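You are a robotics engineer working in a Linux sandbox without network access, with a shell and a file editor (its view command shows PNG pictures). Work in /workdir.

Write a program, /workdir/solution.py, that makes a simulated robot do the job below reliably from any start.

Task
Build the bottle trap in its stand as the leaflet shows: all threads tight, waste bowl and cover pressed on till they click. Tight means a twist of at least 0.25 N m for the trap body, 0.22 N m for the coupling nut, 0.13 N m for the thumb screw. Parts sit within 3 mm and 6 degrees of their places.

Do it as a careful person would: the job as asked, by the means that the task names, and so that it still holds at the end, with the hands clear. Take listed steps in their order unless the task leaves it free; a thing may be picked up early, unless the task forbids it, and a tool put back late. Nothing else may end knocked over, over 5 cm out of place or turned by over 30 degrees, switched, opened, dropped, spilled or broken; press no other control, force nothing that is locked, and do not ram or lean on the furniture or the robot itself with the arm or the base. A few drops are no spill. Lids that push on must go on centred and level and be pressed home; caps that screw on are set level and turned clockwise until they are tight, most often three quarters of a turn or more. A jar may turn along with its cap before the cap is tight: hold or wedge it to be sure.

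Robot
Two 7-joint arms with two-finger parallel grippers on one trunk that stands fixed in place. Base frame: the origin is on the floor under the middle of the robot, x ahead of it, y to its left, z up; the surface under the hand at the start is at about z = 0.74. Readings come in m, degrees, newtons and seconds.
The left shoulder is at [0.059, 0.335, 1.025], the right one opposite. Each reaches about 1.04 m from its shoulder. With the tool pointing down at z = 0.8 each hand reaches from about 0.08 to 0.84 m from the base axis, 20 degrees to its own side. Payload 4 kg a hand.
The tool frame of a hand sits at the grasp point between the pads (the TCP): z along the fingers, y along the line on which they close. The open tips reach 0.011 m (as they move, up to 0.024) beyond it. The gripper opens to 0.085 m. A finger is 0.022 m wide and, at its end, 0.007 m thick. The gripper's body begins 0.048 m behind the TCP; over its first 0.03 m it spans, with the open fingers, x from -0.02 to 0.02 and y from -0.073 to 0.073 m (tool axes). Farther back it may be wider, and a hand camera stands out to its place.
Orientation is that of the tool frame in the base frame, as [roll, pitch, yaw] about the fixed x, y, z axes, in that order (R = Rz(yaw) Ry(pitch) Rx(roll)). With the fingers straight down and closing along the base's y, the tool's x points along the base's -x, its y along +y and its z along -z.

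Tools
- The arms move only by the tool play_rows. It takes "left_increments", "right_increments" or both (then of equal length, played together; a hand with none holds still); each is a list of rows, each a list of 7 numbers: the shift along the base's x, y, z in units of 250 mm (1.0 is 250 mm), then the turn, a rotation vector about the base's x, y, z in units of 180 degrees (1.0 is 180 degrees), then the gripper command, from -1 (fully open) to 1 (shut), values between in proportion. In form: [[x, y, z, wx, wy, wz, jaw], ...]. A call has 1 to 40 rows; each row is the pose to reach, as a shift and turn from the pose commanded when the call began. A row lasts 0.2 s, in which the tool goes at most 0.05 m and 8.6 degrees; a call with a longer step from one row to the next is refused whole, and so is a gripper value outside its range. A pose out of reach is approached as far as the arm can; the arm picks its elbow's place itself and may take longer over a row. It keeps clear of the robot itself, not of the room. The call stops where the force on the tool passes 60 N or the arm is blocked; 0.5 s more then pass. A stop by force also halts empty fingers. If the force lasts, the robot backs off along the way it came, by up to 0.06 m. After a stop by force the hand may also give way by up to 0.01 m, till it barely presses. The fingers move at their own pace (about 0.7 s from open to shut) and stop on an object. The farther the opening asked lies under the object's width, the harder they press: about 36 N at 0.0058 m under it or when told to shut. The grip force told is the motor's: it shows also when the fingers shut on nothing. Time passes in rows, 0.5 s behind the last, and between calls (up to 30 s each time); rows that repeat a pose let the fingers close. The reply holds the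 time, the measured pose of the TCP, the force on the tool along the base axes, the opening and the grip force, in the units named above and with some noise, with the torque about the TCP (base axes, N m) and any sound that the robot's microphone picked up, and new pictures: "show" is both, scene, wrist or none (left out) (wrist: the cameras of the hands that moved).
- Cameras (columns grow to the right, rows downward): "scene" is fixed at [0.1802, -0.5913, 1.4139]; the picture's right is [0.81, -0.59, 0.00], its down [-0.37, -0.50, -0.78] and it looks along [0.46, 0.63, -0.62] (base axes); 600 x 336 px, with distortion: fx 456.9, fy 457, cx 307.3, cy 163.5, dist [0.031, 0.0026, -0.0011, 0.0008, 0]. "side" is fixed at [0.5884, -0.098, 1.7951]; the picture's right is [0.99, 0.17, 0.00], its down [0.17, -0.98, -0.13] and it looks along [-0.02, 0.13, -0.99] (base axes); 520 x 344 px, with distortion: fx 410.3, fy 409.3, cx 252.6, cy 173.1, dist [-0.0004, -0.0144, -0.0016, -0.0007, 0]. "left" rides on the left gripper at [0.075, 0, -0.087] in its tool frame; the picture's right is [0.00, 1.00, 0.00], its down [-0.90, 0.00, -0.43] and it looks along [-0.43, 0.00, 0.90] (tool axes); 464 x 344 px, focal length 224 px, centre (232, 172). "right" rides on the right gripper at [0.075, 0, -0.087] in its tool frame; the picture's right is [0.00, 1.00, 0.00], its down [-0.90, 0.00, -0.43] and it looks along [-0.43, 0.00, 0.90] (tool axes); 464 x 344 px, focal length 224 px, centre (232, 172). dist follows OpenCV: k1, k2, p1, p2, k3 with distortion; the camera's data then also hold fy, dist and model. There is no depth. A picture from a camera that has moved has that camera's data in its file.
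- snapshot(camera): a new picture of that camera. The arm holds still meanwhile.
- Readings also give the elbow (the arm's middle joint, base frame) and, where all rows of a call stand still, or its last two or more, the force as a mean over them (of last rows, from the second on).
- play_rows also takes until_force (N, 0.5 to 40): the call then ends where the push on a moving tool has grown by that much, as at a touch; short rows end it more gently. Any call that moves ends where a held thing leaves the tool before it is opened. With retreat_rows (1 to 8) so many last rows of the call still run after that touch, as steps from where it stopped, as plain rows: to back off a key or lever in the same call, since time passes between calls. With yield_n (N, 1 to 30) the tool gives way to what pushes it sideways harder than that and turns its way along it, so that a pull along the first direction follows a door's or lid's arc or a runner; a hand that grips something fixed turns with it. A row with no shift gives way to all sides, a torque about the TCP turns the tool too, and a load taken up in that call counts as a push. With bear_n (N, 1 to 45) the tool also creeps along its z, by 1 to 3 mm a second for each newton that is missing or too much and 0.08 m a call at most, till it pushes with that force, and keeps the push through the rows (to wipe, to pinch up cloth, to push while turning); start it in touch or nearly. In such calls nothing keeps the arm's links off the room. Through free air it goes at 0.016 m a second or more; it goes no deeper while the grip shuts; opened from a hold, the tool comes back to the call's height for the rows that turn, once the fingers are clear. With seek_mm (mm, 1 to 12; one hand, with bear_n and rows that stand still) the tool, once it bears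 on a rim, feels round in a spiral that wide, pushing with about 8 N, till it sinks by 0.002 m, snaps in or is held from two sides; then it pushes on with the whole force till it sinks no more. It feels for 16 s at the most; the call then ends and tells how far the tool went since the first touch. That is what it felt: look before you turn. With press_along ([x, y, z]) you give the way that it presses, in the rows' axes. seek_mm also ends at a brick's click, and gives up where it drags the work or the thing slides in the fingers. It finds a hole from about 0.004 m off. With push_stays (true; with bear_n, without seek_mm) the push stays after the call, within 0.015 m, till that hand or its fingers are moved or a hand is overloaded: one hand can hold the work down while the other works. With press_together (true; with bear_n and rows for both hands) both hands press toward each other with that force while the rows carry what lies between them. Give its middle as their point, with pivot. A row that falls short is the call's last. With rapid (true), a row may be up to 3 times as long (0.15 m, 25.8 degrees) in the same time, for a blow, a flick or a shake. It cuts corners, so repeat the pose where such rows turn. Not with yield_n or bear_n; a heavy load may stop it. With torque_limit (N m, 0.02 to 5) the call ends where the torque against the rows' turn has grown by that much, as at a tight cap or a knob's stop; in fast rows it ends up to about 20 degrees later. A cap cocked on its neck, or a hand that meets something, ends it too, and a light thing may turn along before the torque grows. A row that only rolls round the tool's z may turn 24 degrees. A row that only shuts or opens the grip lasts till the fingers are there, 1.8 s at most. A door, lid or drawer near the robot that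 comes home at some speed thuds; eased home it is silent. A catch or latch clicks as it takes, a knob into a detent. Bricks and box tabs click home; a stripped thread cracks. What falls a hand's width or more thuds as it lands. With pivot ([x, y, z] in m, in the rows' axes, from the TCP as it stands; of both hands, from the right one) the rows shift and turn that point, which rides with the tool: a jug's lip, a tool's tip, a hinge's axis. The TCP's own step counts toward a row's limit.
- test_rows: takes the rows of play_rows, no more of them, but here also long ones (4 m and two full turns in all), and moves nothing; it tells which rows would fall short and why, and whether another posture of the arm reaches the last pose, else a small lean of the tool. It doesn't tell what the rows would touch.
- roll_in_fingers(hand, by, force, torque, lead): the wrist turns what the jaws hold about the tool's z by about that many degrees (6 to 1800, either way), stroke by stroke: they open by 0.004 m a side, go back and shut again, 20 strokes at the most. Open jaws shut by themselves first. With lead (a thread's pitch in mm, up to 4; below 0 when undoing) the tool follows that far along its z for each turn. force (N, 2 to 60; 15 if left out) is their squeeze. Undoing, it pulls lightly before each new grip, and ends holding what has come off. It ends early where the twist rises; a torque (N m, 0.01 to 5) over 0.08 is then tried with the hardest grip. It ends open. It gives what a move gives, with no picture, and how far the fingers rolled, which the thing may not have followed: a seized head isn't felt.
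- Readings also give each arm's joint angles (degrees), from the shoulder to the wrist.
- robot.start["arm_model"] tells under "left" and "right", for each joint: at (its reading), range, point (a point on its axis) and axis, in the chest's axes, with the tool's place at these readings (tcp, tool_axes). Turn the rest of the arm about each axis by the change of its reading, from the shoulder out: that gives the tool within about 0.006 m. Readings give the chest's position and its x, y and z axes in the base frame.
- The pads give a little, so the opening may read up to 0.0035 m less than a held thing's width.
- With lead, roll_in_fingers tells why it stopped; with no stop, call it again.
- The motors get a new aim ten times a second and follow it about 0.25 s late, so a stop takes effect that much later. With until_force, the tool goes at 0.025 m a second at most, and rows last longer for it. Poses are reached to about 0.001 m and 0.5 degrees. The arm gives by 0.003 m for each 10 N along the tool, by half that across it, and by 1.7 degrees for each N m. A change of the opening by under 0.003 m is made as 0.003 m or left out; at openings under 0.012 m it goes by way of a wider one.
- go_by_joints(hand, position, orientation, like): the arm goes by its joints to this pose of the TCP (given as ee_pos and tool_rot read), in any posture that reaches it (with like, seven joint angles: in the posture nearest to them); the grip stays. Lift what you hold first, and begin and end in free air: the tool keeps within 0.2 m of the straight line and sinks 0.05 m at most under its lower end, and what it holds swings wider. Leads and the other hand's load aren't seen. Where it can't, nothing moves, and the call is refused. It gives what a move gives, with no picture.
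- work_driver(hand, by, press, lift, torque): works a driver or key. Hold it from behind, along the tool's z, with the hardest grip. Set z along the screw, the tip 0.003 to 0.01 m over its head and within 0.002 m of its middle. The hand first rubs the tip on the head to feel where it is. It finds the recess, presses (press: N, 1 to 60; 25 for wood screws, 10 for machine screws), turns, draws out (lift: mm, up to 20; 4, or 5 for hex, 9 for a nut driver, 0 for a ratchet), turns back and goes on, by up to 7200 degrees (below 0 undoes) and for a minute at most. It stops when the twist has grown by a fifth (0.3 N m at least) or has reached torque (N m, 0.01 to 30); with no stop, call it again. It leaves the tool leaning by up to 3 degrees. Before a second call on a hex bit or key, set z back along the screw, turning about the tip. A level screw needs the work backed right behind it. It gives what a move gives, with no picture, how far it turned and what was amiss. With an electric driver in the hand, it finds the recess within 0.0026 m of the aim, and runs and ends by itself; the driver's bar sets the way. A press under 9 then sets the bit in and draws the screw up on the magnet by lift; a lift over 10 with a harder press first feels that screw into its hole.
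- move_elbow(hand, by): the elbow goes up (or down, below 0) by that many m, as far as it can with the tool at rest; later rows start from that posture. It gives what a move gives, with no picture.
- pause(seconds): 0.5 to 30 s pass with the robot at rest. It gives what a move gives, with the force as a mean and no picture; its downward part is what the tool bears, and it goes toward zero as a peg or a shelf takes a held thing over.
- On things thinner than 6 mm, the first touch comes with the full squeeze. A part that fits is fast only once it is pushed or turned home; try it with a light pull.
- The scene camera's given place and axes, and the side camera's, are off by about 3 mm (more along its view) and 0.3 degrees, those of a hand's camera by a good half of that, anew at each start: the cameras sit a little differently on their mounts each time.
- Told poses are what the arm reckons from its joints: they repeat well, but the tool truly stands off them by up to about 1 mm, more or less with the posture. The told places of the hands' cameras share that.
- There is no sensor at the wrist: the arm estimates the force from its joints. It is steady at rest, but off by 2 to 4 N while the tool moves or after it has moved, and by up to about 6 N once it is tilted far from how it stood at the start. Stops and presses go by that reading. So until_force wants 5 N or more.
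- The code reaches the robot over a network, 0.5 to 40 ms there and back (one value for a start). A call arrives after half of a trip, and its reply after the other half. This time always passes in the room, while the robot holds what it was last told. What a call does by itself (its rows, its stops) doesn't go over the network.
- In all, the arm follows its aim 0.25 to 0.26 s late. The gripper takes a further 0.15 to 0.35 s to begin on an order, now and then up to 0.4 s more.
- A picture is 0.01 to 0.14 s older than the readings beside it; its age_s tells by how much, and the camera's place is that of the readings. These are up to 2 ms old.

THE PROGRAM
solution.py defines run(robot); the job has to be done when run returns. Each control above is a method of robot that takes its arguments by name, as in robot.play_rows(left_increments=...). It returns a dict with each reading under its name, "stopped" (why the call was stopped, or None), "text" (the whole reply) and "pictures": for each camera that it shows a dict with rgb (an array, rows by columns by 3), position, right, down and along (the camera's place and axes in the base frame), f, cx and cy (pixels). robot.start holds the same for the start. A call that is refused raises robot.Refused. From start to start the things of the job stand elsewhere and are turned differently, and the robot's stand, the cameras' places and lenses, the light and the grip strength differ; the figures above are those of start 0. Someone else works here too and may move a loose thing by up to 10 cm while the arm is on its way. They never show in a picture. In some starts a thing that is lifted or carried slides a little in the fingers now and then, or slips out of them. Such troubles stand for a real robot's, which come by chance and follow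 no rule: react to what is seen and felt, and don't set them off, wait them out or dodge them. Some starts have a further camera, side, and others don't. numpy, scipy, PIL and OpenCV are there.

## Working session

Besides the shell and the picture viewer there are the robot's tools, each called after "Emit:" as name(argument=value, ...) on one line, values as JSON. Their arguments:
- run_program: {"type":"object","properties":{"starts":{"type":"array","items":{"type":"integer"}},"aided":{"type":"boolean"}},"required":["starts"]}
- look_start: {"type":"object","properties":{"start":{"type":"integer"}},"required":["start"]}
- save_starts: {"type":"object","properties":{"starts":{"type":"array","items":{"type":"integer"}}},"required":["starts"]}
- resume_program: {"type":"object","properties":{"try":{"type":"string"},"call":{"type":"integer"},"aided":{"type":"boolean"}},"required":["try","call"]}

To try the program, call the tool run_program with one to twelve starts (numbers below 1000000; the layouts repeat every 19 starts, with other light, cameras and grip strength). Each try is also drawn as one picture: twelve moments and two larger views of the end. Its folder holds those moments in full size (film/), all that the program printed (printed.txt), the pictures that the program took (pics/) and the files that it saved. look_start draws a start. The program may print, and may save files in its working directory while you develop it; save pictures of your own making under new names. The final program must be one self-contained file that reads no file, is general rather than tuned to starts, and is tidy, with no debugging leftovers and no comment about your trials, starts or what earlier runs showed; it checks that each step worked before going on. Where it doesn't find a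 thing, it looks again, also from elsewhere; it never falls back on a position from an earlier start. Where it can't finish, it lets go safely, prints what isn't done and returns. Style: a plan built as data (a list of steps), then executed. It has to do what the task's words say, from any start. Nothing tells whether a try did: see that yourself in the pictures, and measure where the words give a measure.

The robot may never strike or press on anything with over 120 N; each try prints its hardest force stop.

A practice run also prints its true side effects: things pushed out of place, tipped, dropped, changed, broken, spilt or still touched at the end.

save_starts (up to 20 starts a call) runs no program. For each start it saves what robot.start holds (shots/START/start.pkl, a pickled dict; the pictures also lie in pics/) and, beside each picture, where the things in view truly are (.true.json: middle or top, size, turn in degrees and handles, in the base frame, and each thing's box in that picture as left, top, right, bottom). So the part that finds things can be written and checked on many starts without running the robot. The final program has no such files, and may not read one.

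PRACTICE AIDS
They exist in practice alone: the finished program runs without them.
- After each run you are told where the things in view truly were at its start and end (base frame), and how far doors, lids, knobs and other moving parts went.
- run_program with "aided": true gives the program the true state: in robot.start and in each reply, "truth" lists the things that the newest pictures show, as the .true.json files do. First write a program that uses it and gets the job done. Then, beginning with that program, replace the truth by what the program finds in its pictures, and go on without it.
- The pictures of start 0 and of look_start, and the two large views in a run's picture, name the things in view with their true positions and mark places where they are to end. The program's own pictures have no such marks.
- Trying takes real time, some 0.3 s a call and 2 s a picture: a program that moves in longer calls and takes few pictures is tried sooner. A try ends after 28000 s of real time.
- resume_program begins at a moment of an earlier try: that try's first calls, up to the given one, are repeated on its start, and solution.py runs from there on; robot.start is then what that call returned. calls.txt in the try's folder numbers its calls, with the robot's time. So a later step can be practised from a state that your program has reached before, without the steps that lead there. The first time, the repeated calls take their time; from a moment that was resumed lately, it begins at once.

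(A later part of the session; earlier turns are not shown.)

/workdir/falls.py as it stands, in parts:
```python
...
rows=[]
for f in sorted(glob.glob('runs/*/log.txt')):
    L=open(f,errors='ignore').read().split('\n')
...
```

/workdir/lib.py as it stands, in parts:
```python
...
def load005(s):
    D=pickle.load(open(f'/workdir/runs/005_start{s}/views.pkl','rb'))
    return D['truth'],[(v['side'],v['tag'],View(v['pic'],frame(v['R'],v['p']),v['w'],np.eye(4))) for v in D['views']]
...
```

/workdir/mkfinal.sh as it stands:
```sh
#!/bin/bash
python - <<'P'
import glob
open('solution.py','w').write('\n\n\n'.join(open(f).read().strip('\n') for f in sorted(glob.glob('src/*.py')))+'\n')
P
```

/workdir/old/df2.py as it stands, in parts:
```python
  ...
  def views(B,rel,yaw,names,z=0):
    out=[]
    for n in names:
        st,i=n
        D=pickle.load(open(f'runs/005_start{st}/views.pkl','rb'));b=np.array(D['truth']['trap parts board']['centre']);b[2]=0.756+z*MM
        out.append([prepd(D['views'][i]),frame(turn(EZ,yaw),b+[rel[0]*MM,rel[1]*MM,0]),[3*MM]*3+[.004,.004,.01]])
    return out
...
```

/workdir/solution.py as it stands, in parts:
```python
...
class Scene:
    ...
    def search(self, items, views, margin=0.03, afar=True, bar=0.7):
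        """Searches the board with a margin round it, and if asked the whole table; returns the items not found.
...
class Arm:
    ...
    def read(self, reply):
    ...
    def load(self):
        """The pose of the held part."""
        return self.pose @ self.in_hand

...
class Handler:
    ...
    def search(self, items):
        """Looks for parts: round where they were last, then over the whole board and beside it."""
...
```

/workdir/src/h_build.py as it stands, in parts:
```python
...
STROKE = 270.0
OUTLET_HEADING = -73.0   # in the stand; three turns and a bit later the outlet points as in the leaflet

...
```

Emit:
run_program(starts=[148,149,150,151,152,153,154,155,156,157])

```text
start 148: the program ran to its end; ended at 1881 s after 1372 calls; force stops 0; side effects: none; picture: runs/072_start148/film.png
truly, at the start (base frame, m): trap cup middle [0.461, 0.081, 0.785], turned -90.0 degrees; hair sieve middle [0.545, 0.116, 0.78], turned -60.0 degrees; cup seal middle [0.641, 0.081, 0.765], turned -90.0 degrees; dip pipe middle [0.454, -0.037, 0.819], turned 178.0 degrees; pipe washer middle [0.461, 0.171, 0.766], turned -90.0 degrees; slip ring middle [0.461, 0.256, 0.765], turned -90.0 degrees; waste gasket middle [0.551, -0.179, 0.765], turned -90.0 degrees; fibre washer middle [0.641, -0.179, 0.765], turned -90.0 degrees; waste strainer middle [0.49, -0.359, 0.765], turned -153.0 degrees; trap body middle [0.644, 0.208, 0.781], turned 67.0 degrees; coupling nut middle [0.551, 0.256, 0.77], turned -90.0 degrees; waste bowl middle [0.458, -0.138, 0.78], turned -27.0 degrees; thumb screw middle [0.517, -0.291, 0.765], turned 56.0 degrees; waste cover middle [0.624, -0.317, 0.765], turned -123.0 degrees; trap stand middle [0.586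, -0.049, 0.773], turned -90.0 degrees; fudge box middle [0.596, -0.462, 0.749], turned -3.0 degrees
truly, at the end (base frame, m): trap cup middle [0.588, -0.049, 0.805], turned -151.0 degrees; hair sieve middle [0.587, -0.049, 0.819], turned -121.0 degrees; cup seal middle [0.587, -0.048, 0.818], turned -118.0 degrees; dip pipe middle [0.588, -0.049, 0.888], turned -160.0 degrees; pipe washer middle [0.588, -0.049, 0.903], turned -119.0 degrees; slip ring middle [0.588, -0.049, 0.909], turned -109.0 degrees; waste gasket middle [0.587, -0.049, 0.976], turned -92.0 degrees; fibre washer middle [0.587, -0.049, 0.981], turned 43.0 degrees; waste strainer middle [0.587, -0.05, 0.976], turned -97.0 degrees; trap body middle [0.589, -0.069, 0.859], turned -86.0 degrees; coupling nut middle [0.588, -0.049, 0.901], turned 169.0 degrees; waste bowl middle [0.588, -0.049, 0.958], turned 41.0 degrees; thumb screw middle [0.588, -0.049, 0.979], turned 85.0 degrees; waste cover middle [0.588, -0.049, 0.999], turned -34.0 degrees; cup divider middle [0.593, 0.584, 0.806], turned -90.0 degrees; brown mailer left front ear middle [0.42, -0.611, 0.741], turned to -0.0 degrees (shut 90.0, open 0.0)
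truly, parts that move: brown mailer left inner wall turns from 90 (shut) to 0 (open) degrees: 0 at the start, 0 to 0 on the way, 0 at the end; brown mailer left wall top turns from 90 (shut) to 0 (open) degrees: 0 at the start, 0 to 0 on the way, 0 at the end; brown mailer left front ear turns from 90 (shut) to 0 (open) degrees: -0 at the start, -0 to -0 on the way, -0 at the end
The bottle trap is built.

start 149: the program ran to its end; ended at 1704 s after 1239 calls; force stops 0; side effects: none; picture: runs/072_start149/film.png
truly, at the start (base frame, m): trap cup middle [0.461, 0.181, 0.785], turned -90.0 degrees; hair sieve middle [0.551, 0.181, 0.78], turned -90.0 degrees; cup seal middle [0.641, 0.181, 0.765], turned -90.0 degrees; dip pipe middle [0.632, 0.396, 0.819], turned 87.0 degrees; pipe washer middle [0.461, 0.271, 0.766], turned -90.0 degrees; slip ring middle [0.461, 0.356, 0.765], turned -90.0 degrees; waste gasket middle [0.551, -0.079, 0.765], turned -90.0 degrees; fibre washer middle [0.641, -0.079, 0.765], turned -90.0 degrees; waste strainer middle [0.458, 0.028, 0.765], turned -60.0 degrees; trap body middle [0.667, 0.31, 0.779], turned 4.0 degrees; coupling nut middle [0.571, 0.4, 0.77], turned -3.0 degrees; waste bowl middle [0.482, -0.252, 0.78], turned 30.0 degrees; thumb screw middle [0.458, -0.182, 0.765], turned 78.0 degrees; waste cover middle [0.678, -0.196, 0.765], turned 42.0 degrees; trap stand middle [0.586, 0.051, 0.773], turned -90.0 degrees; trap parts board middle [0.546, 0.051, 0.759], turned -90.0 degrees
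truly, at the end (base frame, m): trap cup middle [0.588, 0.051, 0.805], turned -151.0 degrees; hair sieve middle [0.589, 0.051, 0.819], turned -165.0 degrees; cup seal middle [0.588, 0.051, 0.818], turned -103.0 degrees; dip pipe middle [0.589, 0.051, 0.888], turned -2.0 degrees; pipe washer middle [0.589, 0.051, 0.903], turned -136.0 degrees; slip ring middle [0.589, 0.051, 0.909], turned 122.0 degrees; waste gasket middle [0.588, 0.051, 0.976], turned -99.0 degrees; fibre washer middle [0.588, 0.052, 0.981], turned -97.0 degrees; waste strainer middle [0.588, 0.051, 0.976], turned -126.0 degrees; trap body middle [0.589, 0.031, 0.859], turned -86.0 degrees; coupling nut middle [0.588, 0.051, 0.901], turned -121.0 degrees; waste bowl middle [0.589, 0.051, 0.958], turned 105.0 degrees; thumb screw middle [0.589, 0.051, 0.979], turned 79.0 degrees; waste cover middle [0.589, 0.051, 0.999], turned 117.0 degrees; brown mailer left front ear middle [0.42, -0.511, 0.741], turned to -0.0 degrees (shut 90.0, open 0.0); cup divider middle [0.593, 0.684, 0.806], turned -90.0 degrees
truly, parts that move: brown mailer left front ear turns from 90 (shut) to 0 (open) degrees: -0 at the start, -0 to -0 on the way, -0 at the end; brown mailer left wall top turns from 90 (shut) to 0 (open) degrees: 0 at the start, 0 to 0 on the way, 0 at the end; brown mailer front wall turns from 90 (shut) to 0 (open) degrees: 0 at the start, 0 to 0 on the way, 0 at the end; brown mailer left inner wall turns from 90 (shut) to 0 (open) degrees: 0 at the start, 0 to 0 on the way, 0 at the end; brown mailer left outer wall turns from 90 (shut) to 0 (open) degrees: -0 at the start, -0 to -0 on the way, -0 at the end
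The bottle trap is built.

start 150: the program ran to its end; ended at 1669 s after 1234 calls; force stops 0; side effects: none; picture: runs/072_start150/film.png
truly, at the start (base frame, m): trap cup middle [0.461, 0.081, 0.785], turned -90.0 degrees; hair sieve middle [0.454, -0.027, 0.78], turned -120.0 degrees; cup seal middle [0.641, 0.081, 0.765], turned -90.0 degrees; dip pipe middle [0.551, 0.171, 0.819], turned -90.0 degrees; pipe washer middle [0.461, 0.171, 0.766], turned -90.0 degrees; slip ring middle [0.461, 0.256, 0.765], turned -90.0 degrees; waste gasket middle [0.551, -0.179, 0.765], turned -90.0 degrees; fibre washer middle [0.641, -0.179, 0.765], turned -90.0 degrees; waste strainer middle [0.461, -0.269, 0.765], turned -90.0 degrees; trap body middle [0.693, 0.248, 0.776], turned -43.0 degrees; coupling nut middle [0.563, 0.089, 0.77], turned -140.0 degrees; waste bowl middle [0.548, -0.264, 0.78], turned -31.0 degrees; thumb screw middle [0.6, -0.353, 0.765], turned -27.0 degrees; waste cover middle [0.67, -0.287, 0.765], turned 8.0 degrees; trap stand middle [0.586, -0.049, 0.773], turned -90.0 degrees; trap parts board middle [0.546, -0.049, 0.759], turned -90.0 degrees
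truly, at the end (base frame, m): trap cup middle [0.587, -0.048, 0.805], turned -152.0 degrees; hair sieve middle [0.587, -0.047, 0.819], turned -72.0 degrees; cup seal middle [0.587, -0.048, 0.818], turned 124.0 degrees; dip pipe middle [0.586, -0.047, 0.888], turned -160.0 degrees; pipe washer middle [0.587, -0.047, 0.903], turned -115.0 degrees; slip ring middle [0.586, -0.047, 0.909], turned -126.0 degrees; waste gasket middle [0.586, -0.048, 0.976], turned -93.0 degrees; fibre washer middle [0.586, -0.048, 0.981], turned -93.0 degrees; waste strainer middle [0.586, -0.047, 0.976], turned -35.0 degrees; trap body middle [0.587, -0.068, 0.859], turned -88.0 degrees; coupling nut middle [0.587, -0.048, 0.901], turned -111.0 degrees; waste bowl middle [0.586, -0.047, 0.958], turned 44.0 degrees; thumb screw middle [0.586, -0.047, 0.979], turned 108.0 degrees; waste cover middle [0.586, -0.047, 0.999], turned 82.0 degrees; cup divider middle [0.593, 0.584, 0.806], turned -90.0 degrees; brown mailer left front ear middle [0.42, -0.611, 0.741], turned to -0.0 degrees (shut 90.0, open 0.0)
truly, parts that move: brown mailer left inner wall turns from 90 (shut) to 0 (open) degrees: 0 at the start, 0 to 0 on the way, 0 at the end; brown mailer left wall top turns from 90 (shut) to 0 (open) degrees: 0 at the start, 0 to 0 on the way, 0 at the end; brown mailer left front ear turns from 90 (shut) to 0 (open) degrees: -0 at the start, -0 to -0 on the way, -0 at the end; brown mailer left outer wall turns from 90 (shut) to 0 (open) degrees: -0 at the start, -0 to -0 on the way, -0 at the end
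The bottle trap is built.

start 151: the program ran to its end; ended at 1857 s after 1343 calls; force stops 0; side effects: none; picture: runs/072_start151/film.png
truly, at the start (base frame, m): trap cup middle [0.455, 0.065, 0.785], turned 151.0 degrees; hair sieve middle [0.537, 0.108, 0.78], turned 76.0 degrees; cup seal middle [0.641, 0.081, 0.765], turned -90.0 degrees; dip pipe middle [0.528, 0.193, 0.819], turned -95.0 degrees; pipe washer middle [0.461, 0.171, 0.766], turned -90.0 degrees; slip ring middle [0.461, 0.256, 0.765], turned -90.0 degrees; waste gasket middle [0.551, -0.179, 0.765], turned -90.0 degrees; fibre washer middle [0.641, -0.179, 0.765], turned -90.0 degrees; waste strainer middle [0.461, -0.269, 0.765], turned -90.0 degrees; trap body middle [0.64, 0.192, 0.781], turned -126.0 degrees; coupling nut middle [0.611, 0.299, 0.77], turned -55.0 degrees; waste bowl middle [0.452, -0.057, 0.78], turned 79.0 degrees; thumb screw middle [0.456, -0.2, 0.765], turned 23.0 degrees; waste cover middle [0.55, -0.327, 0.765], turned 69.0 degrees; trap stand middle [0.586, -0.049, 0.773], turned -90.0 degrees; trap parts board middle [0.546, -0.049, 0.759], turned -90.0 degrees
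truly, at the end (base frame, m): trap cup middle [0.587, -0.048, 0.805], turned 89.0 degrees; hair sieve middle [0.587, -0.048, 0.819], turned 14.0 degrees; cup seal middle [0.587, -0.048, 0.818], turned -109.0 degrees; dip pipe middle [0.587, -0.048, 0.888], turned -175.0 degrees; pipe washer middle [0.586, -0.048, 0.903], turned -118.0 degrees; slip ring middle [0.586, -0.048, 0.909], turned -125.0 degrees; waste gasket middle [0.586, -0.048, 0.976], turned 13.0 degrees; fibre washer middle [0.587, -0.048, 0.981], turned -91.0 degrees; waste strainer middle [0.586, -0.048, 0.976], turned -31.0 degrees; trap body middle [0.588, -0.068, 0.859], turned -86.0 degrees; coupling nut middle [0.587, -0.048, 0.901], turned -156.0 degrees; waste bowl middle [0.587, -0.048, 0.958], turned 139.0 degrees; thumb screw middle [0.587, -0.048, 0.979], turned -4.0 degrees; waste cover middle [0.587, -0.048, 0.999], turned 128.0 degrees; cup divider middle [0.593, 0.584, 0.806], turned -90.0 degrees; brown mailer left front ear middle [0.42, -0.611, 0.741], turned to -0.0 degrees (shut 90.0, open 0.0)
truly, parts that move: brown mailer left inner wall turns from 90 (shut) to 0 (open) degrees: 0 at the start, 0 to 0 on the way, 0 at the end; brown mailer left wall top turns from 90 (shut) to 0 (open) degrees: 0 at the start, 0 to 0 on the way, 0 at the end; brown mailer left front ear turns from 90 (shut) to 0 (open) degrees: -0 at the start, -0 to -0 on the way, -0 at the end
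The bottle trap is built.

start 152: the program ran to its end; ended at 1782 s after 1295 calls; force stops 0; side effects: none; picture: runs/072_start152/film.png
truly, at the start (base frame, m): trap cup middle [0.511, 0.181, 0.785], turned -90.0 degrees; hair sieve middle [0.601, 0.181, 0.78], turned -90.0 degrees; cup seal middle [0.691, 0.181, 0.765], turned -90.0 degrees; dip pipe middle [0.513, 0.086, 0.819], turned -21.0 degrees; pipe washer middle [0.511, 0.271, 0.766], turned -90.0 degrees; slip ring middle [0.511, 0.356, 0.765], turned -90.0 degrees; waste gasket middle [0.601, -0.079, 0.765], turned -90.0 degrees; fibre washer middle [0.691, -0.079, 0.765], turned -90.0 degrees; waste strainer middle [0.553, -0.219, 0.765], turned 159.0 degrees; trap body middle [0.691, 0.291, 0.794], turned 90.0 degrees; coupling nut middle [0.576, 0.321, 0.77], turned 169.0 degrees; waste bowl middle [0.511, -0.079, 0.78], turned -90.0 degrees; thumb screw middle [0.705, -0.267, 0.765], turned -179.0 degrees; waste cover middle [0.638, -0.216, 0.765], turned 0.0 degrees; fudge box middle [0.646, -0.362, 0.749], turned -3.0 degrees; trap parts board middle [0.596, 0.051, 0.759], turned -90.0 degrees
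truly, at the end (base frame, m): trap cup middle [0.637, 0.051, 0.805], turned -151.0 degrees; hair sieve middle [0.638, 0.051, 0.819], turned -173.0 degrees; cup seal middle [0.637, 0.052, 0.818], turned -87.0 degrees; dip pipe middle [0.637, 0.051, 0.888], turned -86.0 degrees; pipe washer middle [0.638, 0.051, 0.903], turned -132.0 degrees; slip ring middle [0.637, 0.051, 0.909], turned 83.0 degrees; waste gasket middle [0.637, 0.051, 0.976], turned -102.0 degrees; fibre washer middle [0.637, 0.051, 0.981], turned -102.0 degrees; waste strainer middle [0.637, 0.051, 0.976], turned -141.0 degrees; trap body middle [0.639, 0.031, 0.859], turned -84.0 degrees; coupling nut middle [0.637, 0.051, 0.901], turned 95.0 degrees; waste bowl middle [0.637, 0.051, 0.958], turned -134.0 degrees; thumb screw middle [0.637, 0.051, 0.979], turned -80.0 degrees; waste cover middle [0.637, 0.051, 0.999], turned 58.0 degrees; brown mailer left front ear middle [0.469, -0.511, 0.741], turned to -0.0 degrees (shut 90.0, open 0.0); brown mailer front wall middle [0.468, -0.627, 0.741], turned to 0.0 degrees (shut 90.0, open 0.0)
truly, parts that move: brown mailer left inner wall turns from 90 (shut) to 0 (open) degrees: 0 at the start, 0 to 0 on the way, 0 at the end; brown mailer left front ear turns from 90 (shut) to 0 (open) degrees: -0 at the start, -0 to -0 on the way, -0 at the end; brown mailer left wall top turns from 90 (shut) to 0 (open) degrees: 0 at the start, 0 to 0 on the way, 0 at the end; brown mailer front wall turns from 90 (shut) to 0 (open) degrees: 0 at the start, 0 to 0 on the way, 0 at the end; brown mailer left outer wall turns from 90 (shut) to 0 (open) degrees: -0 at the start, -0 to -0 on the way, -0 at the end
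The bottle trap is built.

start 153: the program ran to its end; ended at 1604 s after 1210 calls; force stops 0; side effects: none; picture: runs/072_start153/film.png
truly, at the start (base frame, m): trap cup middle [0.459, -0.011, 0.785], turned -23.0 degrees; hair sieve middle [0.491, 0.117, 0.78], turned 179.0 degrees; cup seal middle [0.641, 0.131, 0.765], turned -90.0 degrees; dip pipe middle [0.547, 0.255, 0.819], turned 146.0 degrees; pipe washer middle [0.461, 0.221, 0.766], turned -90.0 degrees; slip ring middle [0.461, 0.306, 0.765], turned -90.0 degrees; waste gasket middle [0.551, -0.129, 0.765], turned -90.0 degrees; fibre washer middle [0.641, -0.129, 0.765], turned -90.0 degrees; waste strainer middle [0.487, -0.256, 0.765], turned -54.0 degrees; trap body middle [0.641, 0.241, 0.794], turned 90.0 degrees; coupling nut middle [0.641, 0.339, 0.77], turned 60.0 degrees; waste bowl middle [0.461, -0.129, 0.78], turned -90.0 degrees; thumb screw middle [0.662, -0.206, 0.765], turned 86.0 degrees; waste cover middle [0.632, -0.294, 0.765], turned -54.0 degrees; trap stand middle [0.586, 0.001, 0.773], turned -90.0 degrees; trap parts board middle [0.546, 0.001, 0.759], turned -90.0 degrees
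truly, at the end (base frame, m): trap cup middle [0.587, 0.0, 0.805], turned 29.0 degrees; hair sieve middle [0.587, 0.0, 0.819], turned 120.0 degrees; cup seal middle [0.586, 0.0, 0.818], turned -104.0 degrees; dip pipe middle [0.587, 0.0, 0.888], turned 70.0 degrees; pipe washer middle [0.587, 0.0, 0.903], turned -134.0 degrees; slip ring middle [0.587, 0.0, 0.909], turned -122.0 degrees; waste gasket middle [0.587, 0.0, 0.976], turned -106.0 degrees; fibre washer middle [0.587, 0.0, 0.981], turned -84.0 degrees; waste strainer middle [0.587, 0.0, 0.976], turned 10.0 degrees; trap body middle [0.588, -0.02, 0.859], turned -86.0 degrees; coupling nut middle [0.587, 0.0, 0.901], turned -42.0 degrees; waste bowl middle [0.587, 0.0, 0.958], turned -29.0 degrees; thumb screw middle [0.587, 0.0, 0.979], turned 47.0 degrees; waste cover middle [0.587, 0.0, 0.999], turned 35.0 degrees; cup divider middle [0.593, 0.634, 0.806], turned -90.0 degrees; brown mailer left front ear middle [0.419, -0.561, 0.741], turned to -0.0 degrees (shut 90.0, open 0.0)
truly, parts that move: brown mailer left inner wall turns from 90 (shut) to 0 (open) degrees: 0 at the start, 0 to 0 on the way, 0 at the end; brown mailer left wall top turns from 90 (shut) to 0 (open) degrees: 0 at the start, 0 to 0 on the way, 0 at the end; brown mailer left front ear turns from 90 (shut) to 0 (open) degrees: -0 at the start, -0 to -0 on the way, -0 at the end; brown mailer left outer wall turns from 90 (shut) to 0 (open) degrees: -0 at the start, -0 to -0 on the way, -0 at the end
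The bottle trap is built.

start 154: the program ran to its end; ended at 1756 s after 1301 calls; force stops 0; side effects: none; picture: runs/072_start154/film.png
truly, at the start (base frame, m): trap cup middle [0.461, 0.181, 0.785], turned -90.0 degrees; hair sieve middle [0.551, 0.181, 0.78], turned -90.0 degrees; cup seal middle [0.641, 0.181, 0.765], turned -90.0 degrees; dip pipe middle [0.623, 0.267, 0.819], turned -53.0 degrees; pipe washer middle [0.461, 0.271, 0.766], turned -90.0 degrees; slip ring middle [0.461, 0.356, 0.765], turned -90.0 degrees; waste gasket middle [0.551, -0.079, 0.765], turned -90.0 degrees; fibre washer middle [0.641, -0.079, 0.765], turned -90.0 degrees; waste strainer middle [0.456, -0.228, 0.765], turned 28.0 degrees; trap body middle [0.637, 0.352, 0.781], turned -2.0 degrees; coupling nut middle [0.543, 0.391, 0.77], turned -122.0 degrees; waste bowl middle [0.461, -0.079, 0.78], turned -90.0 degrees; thumb screw middle [0.477, 0.039, 0.765], turned 21.0 degrees; waste cover middle [0.667, -0.196, 0.765], turned 148.0 degrees; trap stand middle [0.586, 0.051, 0.773], turned -90.0 degrees; trap parts board middle [0.546, 0.051, 0.759], turned -90.0 degrees
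truly, at the end (base frame, m): trap cup middle [0.588, 0.05, 0.805], turned -152.0 degrees; hair sieve middle [0.588, 0.049, 0.819], turned -171.0 degrees; cup seal middle [0.587, 0.049, 0.818], turned -111.0 degrees; dip pipe middle [0.588, 0.05, 0.888], turned -108.0 degrees; pipe washer middle [0.588, 0.051, 0.903], turned -147.0 degrees; slip ring middle [0.588, 0.05, 0.909], turned 113.0 degrees; waste gasket middle [0.588, 0.05, 0.976], turned -112.0 degrees; fibre washer middle [0.588, 0.05, 0.981], turned -89.0 degrees; waste strainer middle [0.588, 0.05, 0.976], turned 85.0 degrees; trap body middle [0.588, 0.03, 0.859], turned -88.0 degrees; coupling nut middle [0.588, 0.05, 0.901], turned 121.0 degrees; waste bowl middle [0.588, 0.05, 0.958], turned -138.0 degrees; thumb screw middle [0.588, 0.05, 0.979], turned -20.0 degrees; waste cover middle [0.588, 0.05, 0.999], turned -137.0 degrees; brown mailer left front ear middle [0.419, -0.511, 0.741], turned to -0.0 degrees (shut 90.0, open 0.0); cup divider middle [0.593, 0.684, 0.806], turned -90.0 degrees
truly, parts that move: brown mailer left front ear turns from 90 (shut) to 0 (open) degrees: -0 at the start, -0 to -0 on the way, -0 at the end; brown mailer left wall top turns from 90 (shut) to 0 (open) degrees: 0 at the start, 0 to 0 on the way, 0 at the end; brown mailer front wall turns from 90 (shut) to 0 (open) degrees: 0 at the start, 0 to 0 on the way, 0 at the end; brown mailer left outer wall turns from 90 (shut) to 0 (open) degrees: -0 at the start, -0 to -0 on the way, -0 at the end; brown mailer left inner wall turns from 90 (shut) to 0 (open) degrees: 0 at the start, 0 to 0 on the way, 0 at the end
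The bottle trap is built.

start 155: the program ran to its end; ended at 1992 s after 1369 calls; force stops 0; side effects: none; picture: runs/072_start155/film.png
truly, at the start (base frame, m): trap cup middle [0.511, 0.081, 0.785], turned -90.0 degrees; hair sieve middle [0.586, 0.11, 0.78], turned -15.0 degrees; cup seal middle [0.691, 0.081, 0.765], turned -90.0 degrees; dip pipe middle [0.601, 0.171, 0.819], turned -90.0 degrees; pipe washer middle [0.511, 0.171, 0.766], turned -90.0 degrees; slip ring middle [0.511, 0.256, 0.765], turned -90.0 degrees; waste gasket middle [0.601, -0.179, 0.765], turned -90.0 degrees; fibre washer middle [0.691, -0.179, 0.765], turned -90.0 degrees; waste strainer middle [0.526, -0.265, 0.765], turned -136.0 degrees; trap body middle [0.679, 0.189, 0.781], turned -93.0 degrees; coupling nut middle [0.686, 0.299, 0.77], turned -109.0 degrees; waste bowl middle [0.685, -0.343, 0.78], turned 93.0 degrees; thumb screw middle [0.53, -0.153, 0.765], turned -88.0 degrees; waste cover middle [0.537, -0.365, 0.765], turned -23.0 degrees; trap parts board middle [0.596, -0.049, 0.759], turned -90.0 degrees; trap stand middle [0.636, -0.049, 0.773], turned -90.0 degrees
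truly, at the end (base frame, m): trap cup middle [0.638, -0.048, 0.805], turned -33.0 degrees; hair sieve middle [0.638, -0.048, 0.819], turned 20.0 degrees; cup seal middle [0.638, -0.048, 0.818], turned -127.0 degrees; dip pipe middle [0.639, -0.049, 0.888], turned -161.0 degrees; pipe washer middle [0.639, -0.048, 0.903], turned -91.0 degrees; slip ring middle [0.639, -0.048, 0.909], turned -127.0 degrees; waste gasket middle [0.639, -0.048, 0.976], turned -96.0 degrees; fibre washer middle [0.639, -0.048, 0.981], turned -96.0 degrees; waste strainer middle [0.638, -0.049, 0.976], turned -81.0 degrees; trap body middle [0.639, -0.068, 0.859], turned -88.0 degrees; coupling nut middle [0.638, -0.048, 0.901], turned -171.0 degrees; waste bowl middle [0.639, -0.048, 0.958], turned -180.0 degrees; thumb screw middle [0.639, -0.048, 0.979], turned -47.0 degrees; waste cover middle [0.639, -0.048, 0.999], turned 67.0 degrees; cup divider middle [0.643, 0.584, 0.806], turned -90.0 degrees; brown mailer left front ear middle [0.47, -0.611, 0.741], turned to -0.0 degrees (shut 90.0, open 0.0)
truly, parts that move: brown mailer left inner wall turns from 90 (shut) to 0 (open) degrees: 0 at the start, 0 to 0 on the way, 0 at the end; brown mailer left front ear turns from 90 (shut) to 0 (open) degrees: -0 at the start, -0 to -0 on the way, -0 at the end
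The bottle trap is built.

start 156: the program ran to its end; ended at 2171 s after 1503 calls; force stops 0; side effects: none; picture: runs/072_start156/film.png
truly, at the start (base frame, m): trap cup middle [0.511, 0.081, 0.785], turned -90.0 degrees; hair sieve middle [0.601, 0.081, 0.78], turned -90.0 degrees; cup seal middle [0.691, 0.081, 0.765], turned -90.0 degrees; dip pipe middle [0.601, 0.171, 0.819], turned -90.0 degrees; pipe washer middle [0.511, 0.171, 0.766], turned -90.0 degrees; slip ring middle [0.511, 0.256, 0.765], turned -90.0 degrees; waste gasket middle [0.601, -0.179, 0.765], turned -90.0 degrees; fibre washer middle [0.691, -0.179, 0.765], turned -90.0 degrees; waste strainer middle [0.68, -0.364, 0.765], turned 157.0 degrees; trap body middle [0.693, 0.241, 0.781], turned 77.0 degrees; coupling nut middle [0.595, 0.3, 0.77], turned -111.0 degrees; waste bowl middle [0.704, -0.263, 0.78], turned -169.0 degrees; thumb screw middle [0.64, -0.25, 0.765], turned 5.0 degrees; waste cover middle [0.51, -0.073, 0.765], turned 152.0 degrees; trap stand middle [0.636, -0.049, 0.773], turned -90.0 degrees; trap parts board middle [0.596, -0.049, 0.759], turned -90.0 degrees
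truly, at the end (base frame, m): trap cup middle [0.637, -0.048, 0.805], turned -32.0 degrees; hair sieve middle [0.636, -0.048, 0.819], turned -40.0 degrees; cup seal middle [0.636, -0.048, 0.818], turned -120.0 degrees; dip pipe middle [0.637, -0.048, 0.888], turned -152.0 degrees; pipe washer middle [0.637, -0.048, 0.903], turned -88.0 degrees; slip ring middle [0.637, -0.048, 0.909], turned -125.0 degrees; waste gasket middle [0.636, -0.048, 0.976], turned -149.0 degrees; fibre washer middle [0.636, -0.048, 0.981], turned -81.0 degrees; waste strainer middle [0.637, -0.048, 0.976], turned -120.0 degrees; trap body middle [0.637, -0.068, 0.859], turned -88.0 degrees; coupling nut middle [0.637, -0.048, 0.901], turned 160.0 degrees; waste bowl middle [0.637, -0.048, 0.958], turned -78.0 degrees; thumb screw middle [0.637, -0.048, 0.979], turned 111.0 degrees; waste cover middle [0.637, -0.048, 0.999], turned -152.0 degrees; cup divider middle [0.643, 0.584, 0.806], turned -90.0 degrees; brown mailer left front ear middle [0.469, -0.611, 0.741], turned to -0.0 degrees (shut 90.0, open 0.0)
truly, parts that move: brown mailer left inner wall turns from 90 (shut) to 0 (open) degrees: 0 at the start, 0 to 0 on the way, 0 at the end; brown mailer left front ear turns from 90 (shut) to 0 (open) degrees: -0 at the start, -0 to -0 on the way, -0 at the end
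The bottle trap is built.

start 157: the program ran to its end; ended at 1894 s after 1352 calls; force stops 0; side effects: none; picture: runs/072_start157/film.png
truly, at the start (base frame, m): trap cup middle [0.51, -0.166, 0.785], turned 88.0 degrees; hair sieve middle [0.71, 0.284, 0.78], turned -87.0 degrees; cup seal middle [0.691, 0.081, 0.765], turned -90.0 degrees; dip pipe middle [0.625, 0.203, 0.819], turned -100.0 degrees; pipe washer middle [0.511, 0.171, 0.766], turned -90.0 degrees; slip ring middle [0.511, 0.256, 0.765], turned -90.0 degrees; waste gasket middle [0.601, -0.179, 0.765], turned -90.0 degrees; fibre washer middle [0.691, -0.179, 0.765], turned -90.0 degrees; waste strainer middle [0.511, -0.269, 0.765], turned -90.0 degrees; trap body middle [0.748, 0.163, 0.775], turned -180.0 degrees; coupling nut middle [0.523, 0.08, 0.77], turned 165.0 degrees; waste bowl middle [0.507, -0.086, 0.78], turned -82.0 degrees; thumb screw middle [0.561, -0.326, 0.765], turned -47.0 degrees; waste cover middle [0.688, -0.307, 0.765], turned -170.0 degrees; trap stand middle [0.636, -0.049, 0.773], turned -90.0 degrees; trap parts board middle [0.596, -0.049, 0.759], turned -90.0 degrees
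truly, at the end (base frame, m): trap cup middle [0.636, -0.048, 0.805], turned 150.0 degrees; hair sieve middle [0.635, -0.047, 0.819], turned -178.0 degrees; cup seal middle [0.635, -0.047, 0.818], turned -102.0 degrees; dip pipe middle [0.635, -0.048, 0.888], turned -168.0 degrees; pipe washer middle [0.636, -0.048, 0.903], turned -78.0 degrees; slip ring middle [0.635, -0.048, 0.909], turned -126.0 degrees; waste gasket middle [0.635, -0.048, 0.976], turned -93.0 degrees; fibre washer middle [0.635, -0.048, 0.981], turned -93.0 degrees; waste strainer middle [0.635, -0.048, 0.976], turned -29.0 degrees; trap body middle [0.637, -0.068, 0.859], turned -86.0 degrees; coupling nut middle [0.636, -0.048, 0.901], turned -162.0 degrees; waste bowl middle [0.635, -0.048, 0.958], turned -36.0 degrees; thumb screw middle [0.635, -0.048, 0.979], turned 76.0 degrees; waste cover middle [0.635, -0.048, 0.999], turned -80.0 degrees; brown mailer left front ear middle [0.47, -0.611, 0.741], turned to -0.0 degrees (shut 90.0, open 0.0); cup divider middle [0.643, 0.584, 0.806], turned -90.0 degrees
truly, parts that move: brown mailer left inner wall turns from 90 (shut) to 0 (open) degrees: 0 at the start, 0 to 0 on the way, 0 at the end; brown mailer left front ear turns from 90 (shut) to 0 (open) degrees: -0 at the start, -0 to -0 on the way, -0 at the end
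The bottle trap is built.
```

View /workdir/runs/072_start152/film.png

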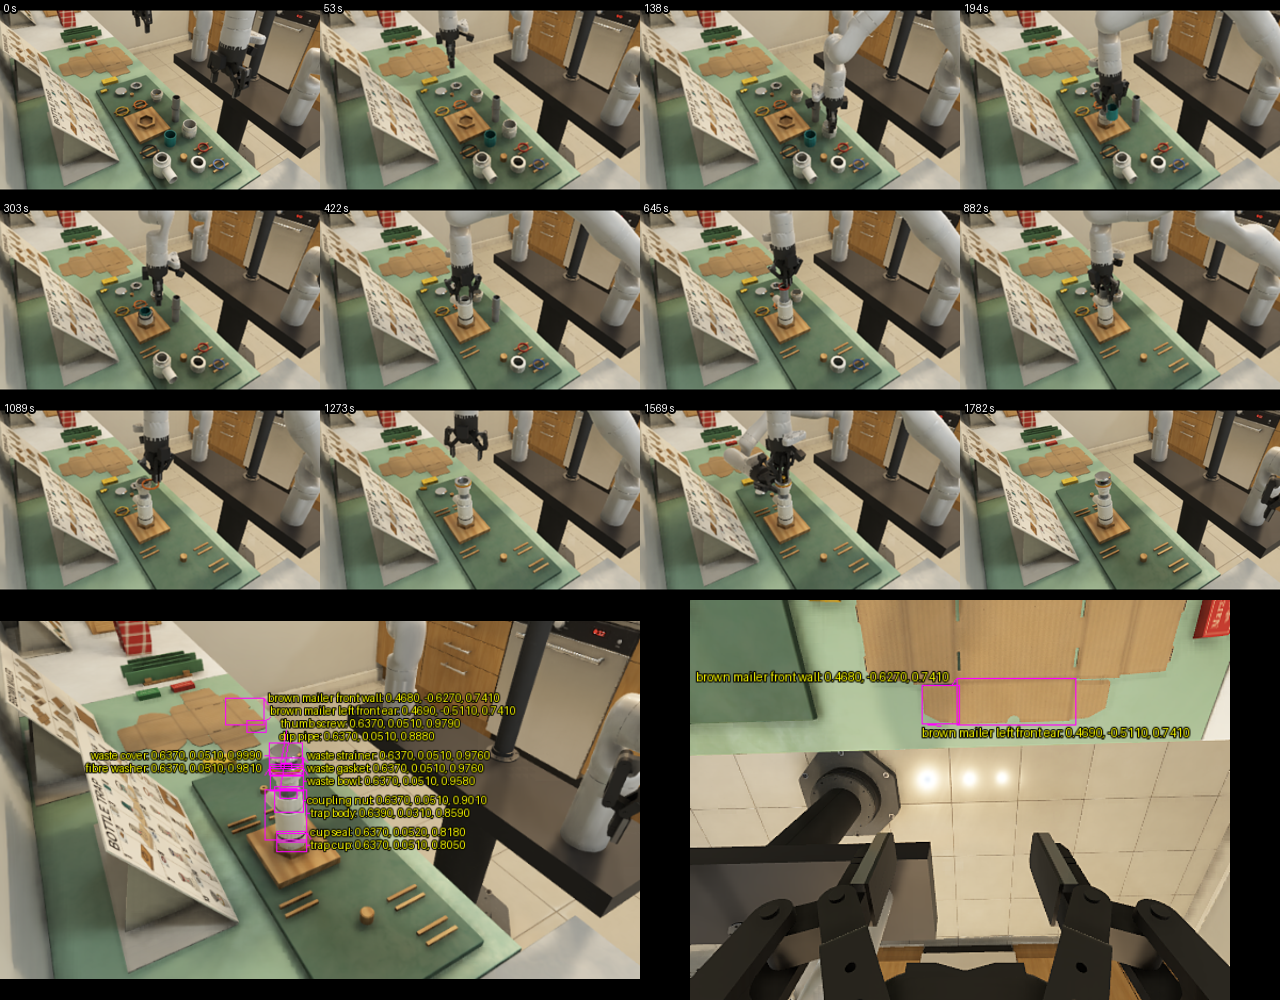

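```bash
cd /workdir; python - <<'P'
import glob,re,pickle,numpy as np
for d in sorted(glob.glob('runs/0[4-7]*_start*')):
    try: L=open(d+'/log.txt',errors='ignore').read(); V=pickle.load(open(d+'/views.pkl','rb'))
    except Exception: continue
    m=re.search(r'OUTLET_HEADING = (-?[\d.]+)',open(d+'/solution.py').read())
    if not m or not V or not V[-1]['truth'] or 'press ====' not in L: continue
    i=L.index('screw ==== trap body'); a=re.findall(r'TRUE \[[^\]]*\] yaw (-?[\d.]+)',L[i:])
    T=V[-1]['truth']
    if d[5:8] in('050','051','052','053','054','055','056','067','068','071') or m.group(1)!='-73.0':
        print(d[5:],'aim',m.group(1),'placed',a[0],'end',T['trap body']['yaw'],'stand',T.get('trap stand',{}).get('yaw'),'cup',(T['trap cup']['yaw']+60)%60-30)
P
```

```text
042_start7 aim -78.0 placed -72.0 end -84.0 stand -90.0 cup -2.0
044_start0 aim -78.0 placed -83.0 end -97.0 stand -90.0 cup -2.0
047_start1 aim -78.0 placed -76.0 end 1.0 stand -151.0 cup -2.0
047_start2 aim -78.0 placed -82.0 end -101.0 stand 33.0 cup 2.0
047_start3 aim -78.0 placed -78.0 end 3.0 stand -149.0 cup 1.0
047_start5 aim -78.0 placed -78.0 end -11.0 stand -122.0 cup 27.0
055_start3 aim -73.0 placed -74.0 end -88.0 stand -90.0 cup -2.0
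055_start4 aim -73.0 placed -73.0 end -89.0 stand -91.0 cup -3.0
055_start5 aim -73.0 placed -73.0 end -88.0 stand -90.0 cup -3.0
055_start6 aim -73.0 placed -73.0 end -89.0 stand -91.0 cup -2.0
055_start9 aim -73.0 placed -73.0 end -89.0 stand -90.0 cup -3.0
056_start1 aim -73.0 placed -72.0 end -88.0 stand -91.0 cup -1.0
056_start3 aim -73.0 placed -74.0 end -89.0 stand -91.0 cup -2.0
056_start9 aim -73.0 placed -72.0 end -88.0 stand -90.0 cup -2.0
067_start101 aim -73.0 placed -73.0 end -90.0 stand -91.0 cup -3.0
067_start102 aim -73.0 placed -73.0 end -88.0 stand -91.0 cup -2.0
067_start103 aim -73.0 placed -73.0 end -89.0 stand -91.0 cup -2.0
067_start104 aim -73.0 placed -72.0 end -85.0 stand -91.0 cup -2.0
067_start105 aim -73.0 placed -74.0 end -89.0 stand -92.0 cup -3.0
067_start106 aim -73.0 placed -73.0 end -86.0 stand -90.0 cup 0.0
067_start107 aim -73.0 placed -72.0 end -87.0 stand -91.0 cup -2.0
067_start108 aim -73.0 placed -73.0 end -88.0 stand -91.0 cup -2.0
067_start109 aim -73.0 placed -72.0 end -85.0 stand -90.0 cup -2.0
068_start110 aim -73.0 placed -72.0 end -89.0 stand -91.0 cup -3.0
068_start111 aim -73.0 placed -73.0 end -88.0 stand -90.0 cup -3.0
068_start112 aim -73.0 placed -73.0 end -89.0 stand -91.0 cup -2.0
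068_start113 aim -73.0 placed -73.0 end -88.0 stand -91.0 cup -2.0
068_start114 aim -73.0 placed -72.0 end -84.0 stand -90.0 cup 0.0
068_start115 aim -73.0 placed -73.0 end -85.0 stand -91.0 cup -1.0
068_start116 aim -73.0 placed -73.0 end -89.0 stand -91.0 cup -2.0
068_start117 aim -73.0 placed -73.0 end -88.0 stand -91.0 cup -3.0
068_start118 aim -73.0 placed -73.0 end -87.0 stand -90.0 cup -1.0
068_start119 aim -73.0 placed -73.0 end -87.0 stand -91.0 cup -2.0
071_start137 aim -73.0 placed -73.0 end -89.0 stand -91.0 cup -2.0
071_start138 aim -73.0 placed -73.0 end -87.0 stand -90.0 cup -2.0
071_start140 aim -73.0 placed -72.0 end -86.0 stand -91.0 cup -2.0
071_start141 aim -73.0 placed -73.0 end -87.0 stand -91.0 cup -2.0
071_start142 aim -73.0 placed -72.0 end -88.0 stand -91.0 cup -2.0
071_start143 aim -73.0 placed -73.0 end -86.0 stand -91.0 cup -1.0
071_start144 aim -73.0 placed -73.0 end -86.0 stand -90.0 cup -1.0
071_start145 aim -73.0 placed -73.0 end -85.0 stand -90.0 cup 0.0
071_start146 aim -73.0 placed -72.0 end -86.0 stand -90.0 cup -2.0
071_start147 aim -73.0 placed -73.0 end -88.0 stand -91.0 cup -2.0
```

```bash
cd /workdir; sed -i 's/^OUTLET_HEADING = -73.0/OUTLET_HEADING = -76.0/' src/h_build.py; ./mkfinal.sh; diff final_v2.py solution.py; cp solution.py final_v3.py; md5sum solution.py; python -c "import solution"
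```

```text
1749c1749
< OUTLET_HEADING = -73.0   # in the stand; three turns and a bit later the outlet points as in the leaflet
---
> OUTLET_HEADING = -76.0   # in the stand; three turns and a bit later the outlet points as in the leaflet
03cd6b37640c122229f58f8482e5e2b2  solution.py
```

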